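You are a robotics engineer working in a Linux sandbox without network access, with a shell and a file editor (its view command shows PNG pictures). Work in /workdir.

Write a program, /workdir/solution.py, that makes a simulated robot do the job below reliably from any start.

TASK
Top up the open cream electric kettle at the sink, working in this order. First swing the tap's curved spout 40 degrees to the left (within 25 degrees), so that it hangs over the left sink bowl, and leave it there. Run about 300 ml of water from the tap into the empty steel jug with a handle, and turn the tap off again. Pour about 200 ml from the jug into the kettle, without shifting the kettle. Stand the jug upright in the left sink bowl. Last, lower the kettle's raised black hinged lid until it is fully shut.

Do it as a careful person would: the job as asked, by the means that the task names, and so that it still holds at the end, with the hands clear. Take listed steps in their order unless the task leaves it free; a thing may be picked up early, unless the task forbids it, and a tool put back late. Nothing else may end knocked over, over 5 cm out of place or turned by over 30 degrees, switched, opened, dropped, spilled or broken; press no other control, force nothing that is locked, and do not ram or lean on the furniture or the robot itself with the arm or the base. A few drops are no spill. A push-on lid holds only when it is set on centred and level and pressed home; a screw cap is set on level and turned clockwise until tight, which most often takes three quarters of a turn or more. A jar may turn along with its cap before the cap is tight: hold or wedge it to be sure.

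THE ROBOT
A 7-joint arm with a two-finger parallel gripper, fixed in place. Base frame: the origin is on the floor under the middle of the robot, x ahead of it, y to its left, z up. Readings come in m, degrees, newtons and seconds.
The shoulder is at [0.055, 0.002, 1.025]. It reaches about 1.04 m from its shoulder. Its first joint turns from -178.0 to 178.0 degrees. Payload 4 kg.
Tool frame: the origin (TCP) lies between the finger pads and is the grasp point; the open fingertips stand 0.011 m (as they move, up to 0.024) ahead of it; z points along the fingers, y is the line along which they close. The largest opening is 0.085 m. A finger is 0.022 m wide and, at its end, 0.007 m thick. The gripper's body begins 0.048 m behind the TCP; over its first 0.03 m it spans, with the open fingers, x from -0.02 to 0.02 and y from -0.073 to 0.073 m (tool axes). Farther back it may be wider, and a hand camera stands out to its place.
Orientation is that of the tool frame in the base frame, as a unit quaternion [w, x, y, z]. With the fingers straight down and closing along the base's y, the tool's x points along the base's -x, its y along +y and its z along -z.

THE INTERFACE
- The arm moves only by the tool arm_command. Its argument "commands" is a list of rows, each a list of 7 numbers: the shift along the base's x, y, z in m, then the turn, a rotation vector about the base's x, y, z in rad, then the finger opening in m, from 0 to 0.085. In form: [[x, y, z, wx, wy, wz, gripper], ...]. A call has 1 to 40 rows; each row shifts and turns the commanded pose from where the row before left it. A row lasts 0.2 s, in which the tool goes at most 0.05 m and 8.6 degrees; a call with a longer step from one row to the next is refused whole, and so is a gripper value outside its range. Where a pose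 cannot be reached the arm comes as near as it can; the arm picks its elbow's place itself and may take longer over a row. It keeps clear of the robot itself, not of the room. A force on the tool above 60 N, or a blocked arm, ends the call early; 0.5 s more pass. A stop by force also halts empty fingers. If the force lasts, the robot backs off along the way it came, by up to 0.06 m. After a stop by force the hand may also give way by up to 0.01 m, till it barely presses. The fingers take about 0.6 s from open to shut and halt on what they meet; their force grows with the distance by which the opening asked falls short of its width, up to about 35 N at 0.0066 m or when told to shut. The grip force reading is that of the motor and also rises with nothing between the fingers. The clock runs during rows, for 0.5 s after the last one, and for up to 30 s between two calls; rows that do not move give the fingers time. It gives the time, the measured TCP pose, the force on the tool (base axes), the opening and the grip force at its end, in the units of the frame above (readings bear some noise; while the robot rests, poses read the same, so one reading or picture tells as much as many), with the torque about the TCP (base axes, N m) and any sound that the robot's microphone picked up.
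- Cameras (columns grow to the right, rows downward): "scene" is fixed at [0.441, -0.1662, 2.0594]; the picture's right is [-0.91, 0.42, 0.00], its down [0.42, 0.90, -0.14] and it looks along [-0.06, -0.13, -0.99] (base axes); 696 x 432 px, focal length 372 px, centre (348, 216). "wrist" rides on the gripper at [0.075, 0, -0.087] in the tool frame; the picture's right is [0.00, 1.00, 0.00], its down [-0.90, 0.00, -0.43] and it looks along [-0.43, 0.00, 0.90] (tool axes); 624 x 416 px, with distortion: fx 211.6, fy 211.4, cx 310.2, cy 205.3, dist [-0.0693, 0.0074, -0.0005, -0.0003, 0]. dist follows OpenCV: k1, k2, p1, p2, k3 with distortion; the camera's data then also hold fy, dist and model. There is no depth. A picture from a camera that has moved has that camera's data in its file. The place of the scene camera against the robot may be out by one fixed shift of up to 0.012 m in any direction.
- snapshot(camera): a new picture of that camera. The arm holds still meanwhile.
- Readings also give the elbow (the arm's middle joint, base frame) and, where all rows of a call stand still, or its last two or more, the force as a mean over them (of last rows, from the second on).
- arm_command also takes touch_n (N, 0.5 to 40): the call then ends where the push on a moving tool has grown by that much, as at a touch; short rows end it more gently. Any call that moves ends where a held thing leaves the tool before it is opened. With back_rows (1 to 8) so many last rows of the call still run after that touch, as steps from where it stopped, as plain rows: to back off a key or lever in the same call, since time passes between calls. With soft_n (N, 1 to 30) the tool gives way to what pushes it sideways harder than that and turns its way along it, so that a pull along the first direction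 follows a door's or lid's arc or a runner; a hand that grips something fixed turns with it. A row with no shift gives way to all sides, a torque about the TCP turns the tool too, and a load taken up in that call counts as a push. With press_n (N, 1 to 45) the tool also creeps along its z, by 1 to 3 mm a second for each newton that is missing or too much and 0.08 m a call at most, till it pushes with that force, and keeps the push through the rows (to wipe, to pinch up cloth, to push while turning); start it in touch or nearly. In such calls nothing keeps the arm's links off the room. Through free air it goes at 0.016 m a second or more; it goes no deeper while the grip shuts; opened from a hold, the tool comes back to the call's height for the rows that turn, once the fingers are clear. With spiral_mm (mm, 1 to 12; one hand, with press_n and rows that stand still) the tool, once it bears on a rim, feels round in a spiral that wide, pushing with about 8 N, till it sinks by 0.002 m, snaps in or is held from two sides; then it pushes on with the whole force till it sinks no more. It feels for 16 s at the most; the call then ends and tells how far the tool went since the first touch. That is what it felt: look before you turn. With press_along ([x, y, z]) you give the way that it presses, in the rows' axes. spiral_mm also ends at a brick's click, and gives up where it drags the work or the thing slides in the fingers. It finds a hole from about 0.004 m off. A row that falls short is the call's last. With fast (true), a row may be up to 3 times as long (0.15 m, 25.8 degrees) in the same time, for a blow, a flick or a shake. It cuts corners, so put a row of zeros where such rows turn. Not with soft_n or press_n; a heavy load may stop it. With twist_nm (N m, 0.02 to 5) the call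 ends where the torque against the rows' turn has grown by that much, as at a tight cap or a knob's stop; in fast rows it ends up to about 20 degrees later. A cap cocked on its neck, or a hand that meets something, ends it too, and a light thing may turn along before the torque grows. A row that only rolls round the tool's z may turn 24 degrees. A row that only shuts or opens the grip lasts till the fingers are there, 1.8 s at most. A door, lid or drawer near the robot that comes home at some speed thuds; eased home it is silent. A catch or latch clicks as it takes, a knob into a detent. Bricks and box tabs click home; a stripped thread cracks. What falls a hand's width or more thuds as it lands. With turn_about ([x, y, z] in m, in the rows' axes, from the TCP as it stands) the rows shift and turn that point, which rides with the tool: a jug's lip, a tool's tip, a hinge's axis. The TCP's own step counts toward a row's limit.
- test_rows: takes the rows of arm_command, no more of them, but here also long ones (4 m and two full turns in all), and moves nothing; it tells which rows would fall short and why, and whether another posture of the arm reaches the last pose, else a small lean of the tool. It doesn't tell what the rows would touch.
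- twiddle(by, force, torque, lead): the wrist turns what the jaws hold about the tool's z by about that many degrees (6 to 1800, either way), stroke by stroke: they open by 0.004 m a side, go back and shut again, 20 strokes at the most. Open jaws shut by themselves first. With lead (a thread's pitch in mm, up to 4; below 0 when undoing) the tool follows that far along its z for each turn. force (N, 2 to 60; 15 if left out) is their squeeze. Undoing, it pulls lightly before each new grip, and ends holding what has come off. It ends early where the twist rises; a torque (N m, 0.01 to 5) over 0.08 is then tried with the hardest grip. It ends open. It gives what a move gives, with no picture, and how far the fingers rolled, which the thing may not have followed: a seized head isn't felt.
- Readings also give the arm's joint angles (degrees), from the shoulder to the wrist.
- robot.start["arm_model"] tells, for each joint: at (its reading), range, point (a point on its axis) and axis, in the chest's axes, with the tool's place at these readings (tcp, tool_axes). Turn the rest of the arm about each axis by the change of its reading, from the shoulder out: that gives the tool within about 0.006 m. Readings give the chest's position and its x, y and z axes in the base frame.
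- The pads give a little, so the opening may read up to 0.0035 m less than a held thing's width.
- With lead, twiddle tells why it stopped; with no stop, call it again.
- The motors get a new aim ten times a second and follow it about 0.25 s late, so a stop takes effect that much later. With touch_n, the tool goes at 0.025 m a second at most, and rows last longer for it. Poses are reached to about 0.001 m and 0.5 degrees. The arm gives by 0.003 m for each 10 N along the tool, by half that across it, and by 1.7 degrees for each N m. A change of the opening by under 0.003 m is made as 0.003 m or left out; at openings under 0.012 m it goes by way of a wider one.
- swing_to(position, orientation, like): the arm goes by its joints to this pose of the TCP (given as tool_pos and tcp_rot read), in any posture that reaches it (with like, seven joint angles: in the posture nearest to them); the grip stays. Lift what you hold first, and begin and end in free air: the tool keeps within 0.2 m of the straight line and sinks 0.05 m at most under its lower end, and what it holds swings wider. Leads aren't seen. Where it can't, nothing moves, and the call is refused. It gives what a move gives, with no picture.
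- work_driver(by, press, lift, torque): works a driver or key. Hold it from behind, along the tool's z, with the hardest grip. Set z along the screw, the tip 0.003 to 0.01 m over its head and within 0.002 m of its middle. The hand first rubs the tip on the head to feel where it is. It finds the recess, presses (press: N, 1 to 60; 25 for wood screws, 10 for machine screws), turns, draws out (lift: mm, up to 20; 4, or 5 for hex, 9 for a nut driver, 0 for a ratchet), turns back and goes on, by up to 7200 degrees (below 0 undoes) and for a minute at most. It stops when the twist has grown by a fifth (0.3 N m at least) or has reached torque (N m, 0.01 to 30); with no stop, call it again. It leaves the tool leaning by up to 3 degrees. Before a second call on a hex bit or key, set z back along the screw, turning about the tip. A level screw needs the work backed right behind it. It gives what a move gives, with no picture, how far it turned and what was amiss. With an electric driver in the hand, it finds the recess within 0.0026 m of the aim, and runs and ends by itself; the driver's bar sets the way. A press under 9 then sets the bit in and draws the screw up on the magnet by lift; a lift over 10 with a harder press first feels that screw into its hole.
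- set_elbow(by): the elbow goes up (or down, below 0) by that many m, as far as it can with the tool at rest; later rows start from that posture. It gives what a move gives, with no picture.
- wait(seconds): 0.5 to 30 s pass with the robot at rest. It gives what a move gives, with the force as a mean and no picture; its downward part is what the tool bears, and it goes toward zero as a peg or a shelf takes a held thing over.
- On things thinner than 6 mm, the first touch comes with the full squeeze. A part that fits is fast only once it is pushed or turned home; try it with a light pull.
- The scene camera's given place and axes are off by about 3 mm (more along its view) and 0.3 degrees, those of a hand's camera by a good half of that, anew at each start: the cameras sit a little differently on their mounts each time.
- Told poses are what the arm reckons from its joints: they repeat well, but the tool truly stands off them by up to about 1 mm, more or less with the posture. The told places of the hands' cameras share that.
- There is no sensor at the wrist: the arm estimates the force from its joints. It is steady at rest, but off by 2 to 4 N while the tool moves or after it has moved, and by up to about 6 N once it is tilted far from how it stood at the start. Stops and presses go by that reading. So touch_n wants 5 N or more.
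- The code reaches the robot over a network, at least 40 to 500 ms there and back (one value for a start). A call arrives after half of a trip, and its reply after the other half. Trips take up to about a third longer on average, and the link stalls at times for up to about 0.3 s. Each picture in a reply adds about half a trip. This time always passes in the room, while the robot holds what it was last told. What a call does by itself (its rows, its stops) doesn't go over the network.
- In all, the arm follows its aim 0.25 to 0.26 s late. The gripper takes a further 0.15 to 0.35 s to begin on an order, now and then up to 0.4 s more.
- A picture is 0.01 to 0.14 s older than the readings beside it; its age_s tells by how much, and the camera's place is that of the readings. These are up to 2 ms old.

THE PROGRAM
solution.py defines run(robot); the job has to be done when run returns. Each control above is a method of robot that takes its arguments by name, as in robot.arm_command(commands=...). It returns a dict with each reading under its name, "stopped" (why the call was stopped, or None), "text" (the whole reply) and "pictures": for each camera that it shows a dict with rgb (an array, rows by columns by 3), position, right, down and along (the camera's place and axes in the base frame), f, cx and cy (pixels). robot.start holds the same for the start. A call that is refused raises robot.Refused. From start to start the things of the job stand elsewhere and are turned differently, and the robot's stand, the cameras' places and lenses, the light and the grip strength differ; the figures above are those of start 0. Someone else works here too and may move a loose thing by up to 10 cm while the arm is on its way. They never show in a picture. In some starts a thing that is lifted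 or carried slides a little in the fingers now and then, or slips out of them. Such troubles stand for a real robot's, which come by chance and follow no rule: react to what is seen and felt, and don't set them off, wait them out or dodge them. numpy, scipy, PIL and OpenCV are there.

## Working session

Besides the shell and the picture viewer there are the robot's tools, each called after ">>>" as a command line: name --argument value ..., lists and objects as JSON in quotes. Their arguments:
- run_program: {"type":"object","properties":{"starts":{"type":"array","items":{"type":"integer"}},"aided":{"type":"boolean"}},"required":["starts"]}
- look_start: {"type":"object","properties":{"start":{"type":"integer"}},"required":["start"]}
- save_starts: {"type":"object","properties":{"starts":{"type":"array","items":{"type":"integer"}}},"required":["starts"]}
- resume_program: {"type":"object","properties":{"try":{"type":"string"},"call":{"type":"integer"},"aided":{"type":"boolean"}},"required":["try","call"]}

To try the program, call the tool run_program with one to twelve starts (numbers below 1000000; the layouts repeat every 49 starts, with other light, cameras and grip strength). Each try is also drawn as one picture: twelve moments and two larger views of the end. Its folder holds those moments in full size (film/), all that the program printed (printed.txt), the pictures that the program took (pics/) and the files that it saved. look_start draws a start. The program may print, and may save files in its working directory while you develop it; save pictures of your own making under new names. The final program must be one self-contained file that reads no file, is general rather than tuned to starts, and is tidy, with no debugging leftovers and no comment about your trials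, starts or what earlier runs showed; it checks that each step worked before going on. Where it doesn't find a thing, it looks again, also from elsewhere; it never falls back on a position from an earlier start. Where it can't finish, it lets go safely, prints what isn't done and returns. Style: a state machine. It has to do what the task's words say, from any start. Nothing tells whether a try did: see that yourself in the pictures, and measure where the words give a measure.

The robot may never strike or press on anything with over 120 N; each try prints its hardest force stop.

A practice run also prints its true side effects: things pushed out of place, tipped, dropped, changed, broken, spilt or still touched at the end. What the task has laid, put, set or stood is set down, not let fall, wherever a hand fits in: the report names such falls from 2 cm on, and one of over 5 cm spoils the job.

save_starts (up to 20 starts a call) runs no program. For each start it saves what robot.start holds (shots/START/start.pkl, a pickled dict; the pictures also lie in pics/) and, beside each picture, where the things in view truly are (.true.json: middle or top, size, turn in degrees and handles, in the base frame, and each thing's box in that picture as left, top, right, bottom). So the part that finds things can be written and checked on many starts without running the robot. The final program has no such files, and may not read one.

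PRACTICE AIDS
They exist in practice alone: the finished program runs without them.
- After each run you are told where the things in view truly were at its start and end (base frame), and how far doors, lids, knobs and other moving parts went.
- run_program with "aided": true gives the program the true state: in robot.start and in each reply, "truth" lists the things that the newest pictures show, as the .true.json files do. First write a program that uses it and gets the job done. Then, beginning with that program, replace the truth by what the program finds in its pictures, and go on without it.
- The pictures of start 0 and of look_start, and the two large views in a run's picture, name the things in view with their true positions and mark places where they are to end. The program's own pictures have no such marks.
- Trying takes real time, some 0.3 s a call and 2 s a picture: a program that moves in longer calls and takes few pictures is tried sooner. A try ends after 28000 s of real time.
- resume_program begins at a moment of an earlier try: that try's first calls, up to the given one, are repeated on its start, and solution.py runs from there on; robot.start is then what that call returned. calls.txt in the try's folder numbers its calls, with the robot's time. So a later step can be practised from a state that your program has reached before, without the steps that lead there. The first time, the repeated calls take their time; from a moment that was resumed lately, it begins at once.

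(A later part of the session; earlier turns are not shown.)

```bash
cd /workdir && ls && cat build.sh && wc -l src/*.py *.py && cat src/a_head.py
```

```text
__pycache__
build.sh
cam.py
dev.py
kin.py
mock.py
mont.py
pics
runs
shots
sol.py
solution.py
src
start0
t1.py
tab.py
v
cd /workdir; cat src/*.py > sol.py
  210 src/a_head.py
  395 src/c_plan.py
  233 src/d_ways.py
   39 cam.py
   91 dev.py
   24 kin.py
   51 mock.py
   13 mont.py
  838 sol.py
   31 solution.py
   12 t1.py
   10 tab.py
 1947 total
"""Top up the kettle at the sink.

A state machine swings the spout over the left bowl, stands the jug under it, runs the
water in doses that are checked by the level in the jug, pours into the kettle, stands
the jug in the left bowl and shuts the lid. Things are found by fitting their outlines
to the pictures, and every move is rehearsed on a model of the arm and the sink.

Units are m, rad, N, s and ml. The sink's frame has its origin on the floor under the
spout's pivot, x toward the wall and y to the left. Poses are 4 x 4 matrices.
"""
import itertools

import cv2
import numpy as np
from scipy import ndimage, optimize
from scipy.spatial.transform import Rotation

DEG = np.pi / 180
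X, Y, Z = np.eye(3)

# The job.
SPOUT_SWING = 40 * DEG
FILL_ML = 300.0
POUR_ML = 200.0

# The sink and the tap, in the sink's frame.
DECK_Z, BOWL_Z, RACK_Z = 0.893, 0.645, 0.910
LEFT_BOWL = (-0.225, 0.2165, 0.253, 0.1985)  # middle x and y, half length and width
RIGHT_BOWL = (-0.2305, -0.2255, 0.2545, 0.1975)
BOWL_CORNER = 0.09
SPOUT_AT_REST = 174.3 * DEG
ARCH_R, ARCH_Z = 0.111, 1.159
STREAM_SLANT = 0.02  # the spray head throws the water this far to the spout's left
LEVER_PIVOT = np.array([-0.033, -0.010, 0.959])
LEVER_AXIS = np.array([0.9435, 0.3313, 0.0])
LEVER_SHUT = 40 * DEG  # from the vertical

# The jug's frame: origin in the middle of its rim, x toward its handle.
JUG_R, JUG_INNER_R, JUG_HEIGHT, JUG_DEPTH = 0.0555, 0.0525, 0.099, 0.096

# The kettle's frame: origin in the middle of its rim, x toward its hinge.
KETTLE_Z, KETTLE_R, BEAK_R = 0.841, 0.056, 0.077
HINGE = np.array([0.062, 0.0, 0.003])
LID_OPEN = 82 * DEG
LID_R, LID_MIDDLE, LID_LENGTH = 0.058, 0.055, 0.100

# The hand.
WIDE, ASTRIDE, SHUT = 0.085, 0.04, 0.0
CAMERA_PLACE = np.array([0.075, 0.0, -0.087])
CAMERA_PITCH = 25.5 * DEG


class Setback(Exception):
    """A step went wrong; the machine may go on from the state named."""

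    def __init__(self, why, state=None):
        super().__init__(why)
        self.state = state


# ---------------------------------------------------------------- geometry

def vec(x, y, z):
    return np.stack(np.broadcast_arrays(x, y, z), -1).astype(float)


def heading(angle):
    return vec(np.cos(angle), np.sin(angle), 0.0)


def bearing(v):
    return np.arctan2(v[..., 1], v[..., 0])


def wrap(angle):
    return (angle + np.pi) % (2 * np.pi) - np.pi


def norm(v):
    return np.linalg.norm(v, axis=-1)


def shift(p):
    p = np.asarray(p, float)
    pose = np.zeros(p.shape[:-1] + (4, 4)) + np.eye(4)
    pose[..., :3, 3] = p
    return pose


def spin(rotvec):
    rotvec = np.array(rotvec, float)
    pose = shift(np.zeros_like(rotvec))
    matrices = Rotation.from_rotvec(rotvec.reshape(-1, 3)).as_matrix()
    pose[..., :3, :3] = matrices.reshape(rotvec.shape + (3,))
    return pose


def turn(axis, angle):
    return spin(np.asarray(angle)[..., None] * axis)


def planar(x, y, z, yaw):
    return shift(vec(x, y, z)) @ turn(Z, yaw)


def place(pose):
    return pose[..., :3, 3]


def yaw_of(pose):
    return bearing(pose[..., :3, 0])


def tilt_of(pose):
    return np.arccos(np.clip(pose[..., 2, 2], -1, 1))


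def inverse(pose):
    return np.linalg.inv(pose)


def carry(pose, points):
    """Points (m, 3) of a frame, seen from outside of it: (..., m, 3)."""
    return points @ np.swapaxes(pose[..., :3, :3], -1, -2) + pose[..., None, :3, 3]


def difference(a, b):
    """The shift and the rotation vector that take pose a to pose b."""
    rotation = b[..., :3, :3] @ np.swapaxes(a[..., :3, :3], -1, -2)
    rotvec = Rotation.from_matrix(rotation.reshape(-1, 3, 3)).as_rotvec()
    return place(b) - place(a), rotvec.reshape(rotation.shape[:-1])


def blend(a, b, shares):
    """Poses on the way from a to b: (len(shares), ..., 4, 4)."""
    step, rotvec = difference(a, b)
    shares = np.reshape(shares, (-1,) + (1,) * step.ndim)
    poses = spin(shares * rotvec) @ a
    poses[..., :3, 3] = place(a) + shares * step
    return poses


def raised(pose, height):
    return shift(vec(0.0, 0.0, height)) @ pose


def backed(pose, distance):
    return pose @ shift(vec(0.0, 0.0, -distance))


def leaning(point, azimuth, lean):
    """The hand over a point, its fingers swung up by lean toward the azimuth."""
    return shift(point) @ turn(Z, azimuth) @ turn(Y, -lean) @ turn(X, np.pi)


def combinations(*choices):
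    return np.array(list(itertools.product(*choices)), float).T


def ring(radius, z=0.0, count=48):
    return radius * heading(np.arange(count) * 2 * np.pi / count) + z * Z


# ---------------------------------------------------------------- the things' shapes

def spout_frame(swing, arc):
    """A frame in the spout's tube: x along it toward the tap, z toward the arch's middle."""
    middle = turn(Z, SPOUT_AT_REST - swing) @ shift([ARCH_R, 0.0, ARCH_Z])
    return middle @ turn(Y, -np.pi / 2 - arc) @ shift(-ARCH_R * Z)


def stream_foot(swing):
    azimuth = SPOUT_AT_REST - swing
    return 2 * ARCH_R * heading(azimuth) + STREAM_SLANT * heading(azimuth - np.pi / 2)


def lever_frame(opening):
    """A frame at the lever's pivot: x along its rod, z along its axis."""
    upright = shift(LEVER_PIVOT)
    upright[:3, :3] = np.transpose([Z, np.cross(LEVER_AXIS, Z), LEVER_AXIS])
    return upright @ turn(Z, LEVER_SHUT + opening)


def lid_frame(opening):
    """A frame at the kettle's hinge: x along the lid, z out of its top."""
    return shift(HINGE) @ turn(Z, np.pi) @ turn(Y, -opening)


def bowl_depth(points, bowl):
    """How far points lie inside a bowl's outline."""
    beyond = np.abs(points[..., :2] - bowl[:2]) - bowl[2:] + BOWL_CORNER
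    return BOWL_CORNER - norm(np.maximum(beyond, 0)) - np.minimum(beyond.max(-1), 0)


def jug_volume(normal, level):
    """The ml in the jug under the plane normal . p = level, in the jug's frame."""
    across = (np.arange(200) + 0.5) / 100 * JUG_INNER_R - JUG_INNER_R
    surface = (level - across * np.hypot(normal[0], normal[1])) / normal[2]
    widths = 2 * np.sqrt(JUG_INNER_R ** 2 - across ** 2)
    return 1e6 * JUG_INNER_R / 100 * widths @ np.clip(surface + JUG_DEPTH, 0, JUG_DEPTH)


def brim_tilt(volume):
    """The tilt at which the jug holds just so many ml."""
    def excess(tilt):
        normal = np.array([np.sin(tilt), 0.0, np.cos(tilt)])
        return jug_volume(normal, -JUG_INNER_R * np.sin(tilt)) - volume
    return optimize.brentq(excess, 0.0, 89 * DEG)
```

```bash
cd /workdir && cat src/c_plan.py
```

```text
# ---------------------------------------------------------------- the arm and the room

def hand_balls(gap):
    """Balls (x, y, z, radius) that cover the fingers, and the rest of the hand."""
    half = gap / 2
    fingers = [(0, side * y, z, radius) for side in (-1, 1) for y, z, radius in [
        (half + 0.003, 0.012, 0.012), (half + 0.005, -0.008, 0.013),
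        (half + 0.015, -0.032, 0.018), (0.4 * half + 0.036, -0.055, 0.019),
        (0.047, -0.080, 0.021)]] + [(0, 0, -0.075, 0.027)]
    rest = [(0, 0, z, 0.042) for z in (-0.115, -0.15, -0.185, -0.22, -0.26)] + [
        (0.083, 0, -0.103, 0.024), (0.05, 0, -0.12, 0.018),
        (0.058, 0.027, -0.16, 0.03), (0.058, -0.027, -0.16, 0.03)]
    return np.array(fingers), np.array(rest)


JUG_HANDLE = np.array([[0.070, 0, -0.012], [0.088, 0, -0.022], [0.090, 0, -0.05],
                       [0.075, 0, -0.075]])
JUG_POINTS = np.vstack([ring(0.055, z, 14) for z in (0, -0.033, -0.066, -0.097)]
                       + [JUG_HANDLE])


class Kinematics:
    """The arm's joints; all methods take any number of postures at once."""

    def __init__(self, start):
        model = start["arm_model"]
        chest = shift(start["chest position"])
        chest[:3, :3] = np.transpose(start["chest axes"])
        self.at = np.radians(model["at"])
        self.low, self.high = np.radians(model["range"]).T
        self.points = carry(chest, np.array(model["point"]))
        axes = np.array(model["axis"]) @ chest[:3, :3].T
        self.axes = axes / norm(axes)[:, None]
        tool = shift(model["tcp"])
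        tool[:3, :3] = Rotation.from_matrix(np.transpose(model["tool_axes"])).as_matrix()
        self.tool = chest @ tool
        self.shoulder = self.points[1]
        self.upper_arm = norm(self.points[3] - self.points[1])
        self.forearm = norm(self.points[5] - self.points[3])
        self.hand = norm(place(self.tool) - self.points[5])

    def forward(self, q):
        """The tool's pose, and a point and the direction of each joint's axis."""
        moves = shift(self.points) @ turn(self.axes, q - self.at) @ shift(-self.points)
        chain = np.stack(list(itertools.accumulate(np.moveaxis(moves, -3, 0), np.matmul)), -3)
        points = (chain[..., :3, :3] @ self.points[..., None])[..., 0] + place(chain)
        axes = (chain[..., :3, :3] @ self.axes[..., None])[..., 0]
        return chain[..., -1, :, :] @ self.tool, points, axes

    def approach(self, q, goal, rounds=3):
        """The posture that the arm's least joint motion leads to, and the error left."""
        for _ in range(rounds):
            tool, points, axes = self.forward(q)
            step, rotvec = difference(tool, goal)
            error = np.concatenate([step, 0.3 * rotvec], -1)
            rates = np.concatenate(
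                [np.cross(axes, place(tool)[..., None, :] - points), 0.3 * axes], -1)
            normal = np.swapaxes(rates, -1, -2) @ rates + 1e-4 * np.eye(6)
            q = q + np.clip((rates @ np.linalg.solve(normal, error[..., None]))[..., 0], -0.4, 0.4)
        return q, norm(error)

    def wrist_reach(self, goal):
        return place(backed(goal, self.hand)) - self.shoulder

    def elbow_up(self, goal, flip):
        """The posture with the elbow on top and the wrist bent one way or the other."""
        reach = self.wrist_reach(goal)
        a, b = self.upper_arm, self.forearm
        span = np.clip(norm(reach), a - b + 1e-3, a + b - 1e-3)
        q = np.zeros(reach.shape[:-1] + (7,))
        q[..., 0] = bearing(reach)
        q[..., 1] = (np.arccos(reach[..., 2] / norm(reach))
                     - np.arccos((a * a + span ** 2 - b * b) / (2 * a * span)))
        q[..., 3] = np.arccos((span ** 2 - a * a - b * b) / (2 * a * b))
        bend = inverse(self.forward(q)[0]) @ goal
        sign = np.where(flip, -1.0, 1.0)
        q[..., 4] = -np.arctan2(-sign * bend[..., 1, 2], -sign * bend[..., 0, 2])
        q[..., 5] = sign * tilt_of(bend)
        q[..., 6] = -np.arctan2(-sign * bend[..., 2, 1], sign * bend[..., 2, 0])
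        return self.approach(q, goal, 6)[0]

    def slack(self, q):
        return np.minimum(q - self.low, self.high - q).min(-1)

    def link_balls(self, q):
        """The tool's pose, and balls that cover the arm up to the wrist."""
        tool, points, _ = self.forward(q)
        shoulder, elbow, wrist = (points[..., [joint], :] for joint in (1, 3, 5))
        centres = np.concatenate([
            shoulder + np.linspace(0.3, 1, 5)[:, None] * (elbow - shoulder),
            elbow + np.linspace(0.2, 1, 5)[:, None] * (wrist - elbow)], -2)
        return tool, centres, np.array([0.06] * 4 + [0.068] + [0.055] * 4 + [0.06])


def rod(a, b, radius):
    a, b = np.array(a, float), np.array(b, float)

    def distance(p):
        share = np.clip((p - a) @ (b - a) / ((b - a) @ (b - a)), 0, 1)
        return norm(p - a - share[:, None] * (b - a)) - radius
    return np.minimum(a, b) - radius, np.maximum(a, b) + radius, distance


def block(low, high, rounding=0.0):
    """A box whose upright edges are rounded; with full rounding, a drum."""
    low, high = np.array(low, float), np.array(high, float)

    def distance(p):
        beyond = np.abs(p - (low + high) / 2) - (high - low) / 2
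        flat = beyond[:, :2] + rounding
        side = norm(np.maximum(flat, 0)) + np.minimum(flat.max(-1), 0) - rounding
        both = np.stack([side, beyond[:, 2]], -1)
        return norm(np.maximum(both, 0)) + np.minimum(both.max(-1), 0)
    return low, high, distance


def drum(top, radius, height):
    return block(top - [radius, radius, height], top + [radius, radius, 0], radius)


def counter():
    low, high, solid = block([-0.555, -0.5, 0], [0.15, 0.93, DECK_Z + 0.012])

    def distance(p):
        inside = np.maximum(bowl_depth(p, LEFT_BOWL), bowl_depth(p, RIGHT_BOWL)) - 0.012
        hollow = np.minimum(np.hypot(inside, np.maximum(p[:, 2] - high[2], 0)),
                            p[:, 2] - BOWL_Z)
        return np.where(inside > 0, hollow, solid(p))
    return low, high, distance


class Room:
    """What is known of the room. The poses are in the base frame."""

    def __init__(self):
        self.sink = None
        self.swing = 0.0
        self.jug = None
        self.kettle = None
        self.lid = LID_OPEN

    def spout_line(self):
        arch = place(spout_frame(self.swing, np.linspace(0, np.pi, 9)))
        return np.vstack([arch[0] - 0.11 * Z, arch, [0.0, 0.0, 1.0]])

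    def obstacles(self):
        """Name: (frame, shapes in that frame)."""
        line = self.spout_line()
        lever = carry(lever_frame(0.0), np.array([[0, 0, 0], [0.09, 0, 0]]))
        things = {
            "mast": (np.eye(4), [rod([-0.05, 0.17, 0.75], [-0.05, 0.17, 1.6], 0.03),
                                 rod([-0.05, 0.17, 1.6], [-0.05, 0.17, 1.7], 0.1),
                                 rod([0.06, 0, 0.75], [0.06, 0, 0.93], 0.05)]),
            "furniture": (self.sink, [
                counter(), block([0.13, -0.6, 0], [0.5, 1.5, 2.5]),
                block([-1.5, -1.2, 0], [0.5, -0.75, 2.5])]),
            "rack": (self.sink, [
                block([-0.40, 0.34, 0.89], [0.06, 0.92, 0.953]),
                block([-0.11, 0.57, 0.9], [0.06, 0.85, 1.04], 0.07),
                block([-0.08, 0.29, 0.9], [0.13, 0.65, 1.19], 0.06),
                block([0.0, 0.2, 1.1], [0.13, 0.55, 1.29])]),
            "tap": (self.sink, [
                rod([0, 0, 0.89], [0, 0, 0.99], 0.025), rod(line[0], line[0] + 0.02 * Z, 0.026),
                block([0.025, -0.195, 0.89], [0.085, -0.092, 1.147], 0.02)]),
            "spout": (self.sink, [rod(a, b, 0.014) for a, b in zip(line, line[1:])]),
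            "lever": (self.sink, [rod(*lever, 0.006), rod(lever[0], [0, 0, 0.959], 0.022)])}
        if self.jug is not None:
            things["jug"] = (self.jug, [drum(np.zeros(3), JUG_R + 0.002, JUG_HEIGHT),
                                        rod(JUG_HANDLE[0], JUG_HANDLE[2], 0.016)])
        if self.kettle is not None:
            things["kettle"] = (self.kettle, [
                drum(0.002 * Z, 0.06, 0.1), drum(-0.05 * Z, 0.07, 0.15),
                rod([-0.04, 0, -0.01], [-0.068, 0, -0.01], 0.013),
                rod([0.07, 0, -0.01], [0.125, 0, -0.03], 0.022),
                rod([0.125, 0, -0.03], [0.12, 0, -0.16], 0.022)])
            things["lid"] = (self.kettle @ lid_frame(self.lid), [
                block([-0.004, -0.06, -0.008], [LID_LENGTH + 0.002, 0.06, 0.012], 0.03),
                rod([0.075, 0, 0.01], [0.075, 0, 0.024], 0.014)])
        return things

    def clearance(self, centres, radii, ignored=()):
        """The least gap between balls (..., m) and the room, counted up to 0.05 m."""
        points = centres.reshape(-1, 3)
        least = np.full(len(points), 0.12)
        for name, (frame, shapes) in self.obstacles().items():
            if name in ignored:
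                continue
            local = carry(inverse(frame), points)
            low = np.min([shape[0] for shape in shapes], 0) - 0.12
            high = np.max([shape[1] for shape in shapes], 0) + 0.12
            near = np.flatnonzero(((local > low) & (local < high)).all(-1))
            local = local[near]
            least[near] = np.min([least[near]] + [shape[2](local) for shape in shapes], 0)
        return np.minimum((least.reshape(centres.shape[:-1]) - radii).min(-1), 0.05)

    def hand_clearance(self, tool, gap, grip=None, touching=()):
        """grip is the held jug's pose in the tool frame; the fingers may meet what is named."""
        fingers, rest = hand_balls(gap)
        gone = () if grip is None else ("jug",)
        least = np.minimum(
            self.clearance(carry(tool, fingers[:, :3]), fingers[:, 3], gone + touching),
            self.clearance(carry(tool, rest[:, :3]), rest[:, 3], gone))
        if grip is not None:
            least = np.minimum(least, self.clearance(carry(tool @ grip, JUG_POINTS), 0.004, gone))
        return least


class Rehearsal:
    """Many ways of doing a step, played through at once; those that fail drop out."""

    def __init__(self, arm, cost, entry=None):
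        """They begin in the arm's present posture, or in fresh ones at the entry poses."""
        self.kinematics, self.room = arm.kinematics, arm.room
        self.count = len(cost)
        if entry is None:
            self.ways = np.arange(self.count)
            self.q = np.tile(arm.joints, (self.count, 1))
            self.tool = np.tile(arm.aim, (self.count, 1, 1))
        else:
            self.ways = np.tile(np.arange(self.count), 2)
            self.tool = self.own(entry)
            self.q = self.kinematics.elbow_up(self.tool, np.repeat([False, True], self.count))
        self.first = self.q
        self.cost = cost[self.ways] + 0.1 * norm(self.q - arm.joints)
        if entry is not None:
            self.keep(self.kinematics.slack(self.q) > 4 * DEG)

    def own(self, poses):
        return np.broadcast_to(poses, (self.count, 4, 4))[self.ways]

    def keep(self, good):
        self.ways, self.q, self.first, self.tool, self.cost = (
            values[good] for values in (self.ways, self.q, self.first, self.tool, self.cost))

    def follow(self, route, gap, grip=None, touching=(), margin=0.008):
        """Play straight moves through the route's poses."""
        for goal in route:
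            if not len(self.ways):
                break
            goal = self.own(goal)
            step, rotvec = difference(self.tool, goal)
            count = int(max(norm(step).max() / 0.03, norm(rotvec).max() / (8 * DEG))) + 1
            postures, errors = [self.q], []
            for pose in blend(self.tool, goal, np.arange(1, count + 1) / count):
                q, error = self.kinematics.approach(postures[-1], pose)
                postures.append(q)
                errors.append(error)
            travel = np.abs(np.diff(postures, axis=0)).max(-1)
            postures = np.array(postures[1:])
            tool, centres, radii = self.kinematics.link_balls(postures)
            held = None if grip is None else self.own(grip)
            clear = np.minimum(
                self.room.clearance(centres, radii, () if grip is None else ("jug",)),
                self.room.hand_clearance(tool, gap, held, touching)).min(0)
            slack = self.kinematics.slack(postures).min(0)
            self.q, self.tool = postures[-1], goal
            self.cost = (self.cost + 0.15 * travel.sum(0) + (np.maximum(0.03 - clear, 0) / 0.02) ** 2
                         + (np.maximum(15 * DEG - slack, 0) / (12 * DEG)) ** 2)
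            self.keep((np.max(errors, 0) < 0.002) & (clear > margin) & (slack > 3 * DEG)
                      & (travel.max(0) < 0.45))
        return self

    def best(self, purpose):
        """The number of the best way, and the posture that it begins in."""
        if not len(self.ways):
            raise Setback("found no clear way to " + purpose)
        winner = np.argmin(self.cost)
        return self.ways[winner], self.first[winner]


class Arm:
    """Moves the robot and keeps its latest readings."""

    def __init__(self, robot, room):
        self.robot, self.room = robot, room
        self.kinematics = Kinematics(robot.start)
        self.reading = robot.start
        self.aim = self.tool
        self.gap = WIDE
        self.random = np.random.default_rng(0)

    @property
    def joints(self):
        return np.radians(self.reading["joint angles"])

    @property
    def tool(self):
        pose = shift(self.reading["tool_pos"])
        pose[:3, :3] = Rotation.from_quat(np.roll(self.reading["tcp_rot"], -1)).as_matrix()
        return pose

    @property
    def width(self):
        return self.reading["finger_gap"]

    def run_rows(self, poses, **options):
        """One row to each pose. Tells whether the rows were stopped early."""
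        for first in range(0, len(poses), 40):
            part = np.array([self.aim, *poses[first:first + 40]])
            rows = np.column_stack([*difference(part[:-1], part[1:]),
                                    np.full(len(part) - 1, self.gap)])
            self.reading = self.robot.arm_command(commands=rows.tolist(), **options)
            self.aim = part[-1]
            if self.reading["stopped"] or norm(place(self.tool) - place(self.aim)) > 0.012:
                self.aim = self.tool
                return True
        return False

    def rows_through(self, route, speed, spin_rate):
        """Rows along straight lines through the route, easing in and out."""
        corners = np.array([self.aim, *route])
        step, rotvec = difference(corners[:-1], corners[1:])
        lengths = np.maximum(norm(step) / speed, norm(rotvec) / spin_rate) / 0.2 + 1e-6
        marks = np.concatenate([[0], np.cumsum(lengths)])
        count = int(marks[-1]) + 3
        pace = np.minimum(np.minimum(np.arange(count), np.arange(count)[::-1]) + 1, 3)
        poses = []
        for mark in np.cumsum(pace) / pace.sum() * marks[-1]:
            leg = min(np.searchsorted(marks, mark) - 1, len(lengths) - 1)
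            share = (mark - marks[leg]) / lengths[leg]
            poses.append(blend(corners[leg], corners[leg + 1], [share])[0])
        return poses

    def move(self, *route, speed=0.2, spin_rate=35 * DEG):
        if self.run_rows(self.rows_through(route, speed, spin_rate)):
            raise Setback(f"a move fell short ({self.reading['stopped']})")

    def feel(self, *route, force, speed=0.025):
        """Move slowly until something is touched. Tells whether it was."""
        return self.run_rows(self.rows_through(route, speed, 20 * DEG), touch_n=force)

    def set_gap(self, gap):
        self.gap = gap
        self.run_rows([self.aim] * 3)

    def pause(self, seconds):
        self.reading = self.robot.wait(seconds=seconds)

    def joint_line_clearance(self, a, b):
        count = int(np.abs(b - a).max() / (3 * DEG)) + 2
        postures = np.linspace(a, b, count)
        tool, centres, radii = self.kinematics.link_balls(postures)
        clear = np.minimum(self.room.clearance(centres, radii),
                           self.room.hand_clearance(tool, self.gap))
        folded = norm(place(tool) - self.kinematics.shoulder) < 0.25
        return np.where(folded, -1.0, clear)

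    def joint_line_is_clear(self, a, b):
        """Only next to its ends may a line be as tight as they are."""
        clear = self.joint_line_clearance(a, b)
        steps = np.arange(len(clear))
        need = np.minimum(clear[0] + 0.002 * steps, clear[-1] + 0.002 * steps[::-1]) - 0.003
        return bool((clear >= np.minimum(need, 0.035)).all())

    def joint_route(self, goal):
        """Corners of a clear path in joint space, by way of higher postures where need be."""
        start = self.joints
        if self.joint_line_is_clear(start, goal):
            return [goal]
        lift = np.array([0, -1.0, 0, -0.6, 0, 0, 0])
        for spread in np.linspace(0.1, 0.9, 300):
            shares = np.sort(self.random.uniform(0, 1, self.random.integers(1, 3)))
            stops = [np.clip(start + share * (goal - start) + self.random.uniform(0, spread) * lift
                             + self.random.normal(0, spread / 2, 7),
                             self.kinematics.low + 0.1, self.kinematics.high - 0.1)
                     for share in shares] + [goal]
            if all(self.joint_line_is_clear(a, b) for a, b in zip([start] + stops, stops)):
                return stops
        raise Setback("found no clear way across")

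    def swing_pieces(self, a, b):
        """Cut a line in joint space into pieces along which the tool goes nearly straight."""
        track = place(self.kinematics.forward(np.linspace(a, b, 11))[0])
        bulge = norm(track - np.linspace(track[0], track[-1], 11)).max()
        sag = min(track[0, 2], track[-1, 2]) - track[:, 2].min()
        if bulge < 0.1 and sag < 0.025:
            return [b]
        return self.swing_pieces(a, (a + b) / 2) + self.swing_pieces((a + b) / 2, b)

    def transfer(self, posture, pose):
        """Take the empty hand to a pose in the given posture."""
        corners = [self.joints] + self.joint_route(posture)
        stops = [q for a, b in zip(corners, corners[1:]) for q in self.swing_pieces(a, b)]
        goals = [self.kinematics.forward(q)[0] for q in stops[:-1]] + [pose]
        for q, goal in zip(stops, goals):
            quaternion = np.roll(Rotation.from_matrix(goal[:3, :3]).as_quat(), 1)
            self.reading = self.robot.swing_to(position=place(goal).tolist(),
                                               orientation=quaternion.tolist(),
                                               like=np.degrees(q).tolist())
            self.aim = goal
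            if self.reading["stopped"] or norm(place(self.tool) - place(goal)) > 0.01:
                self.aim = self.tool
                raise Setback(f"a swing fell short ({self.reading['stopped']})")
```

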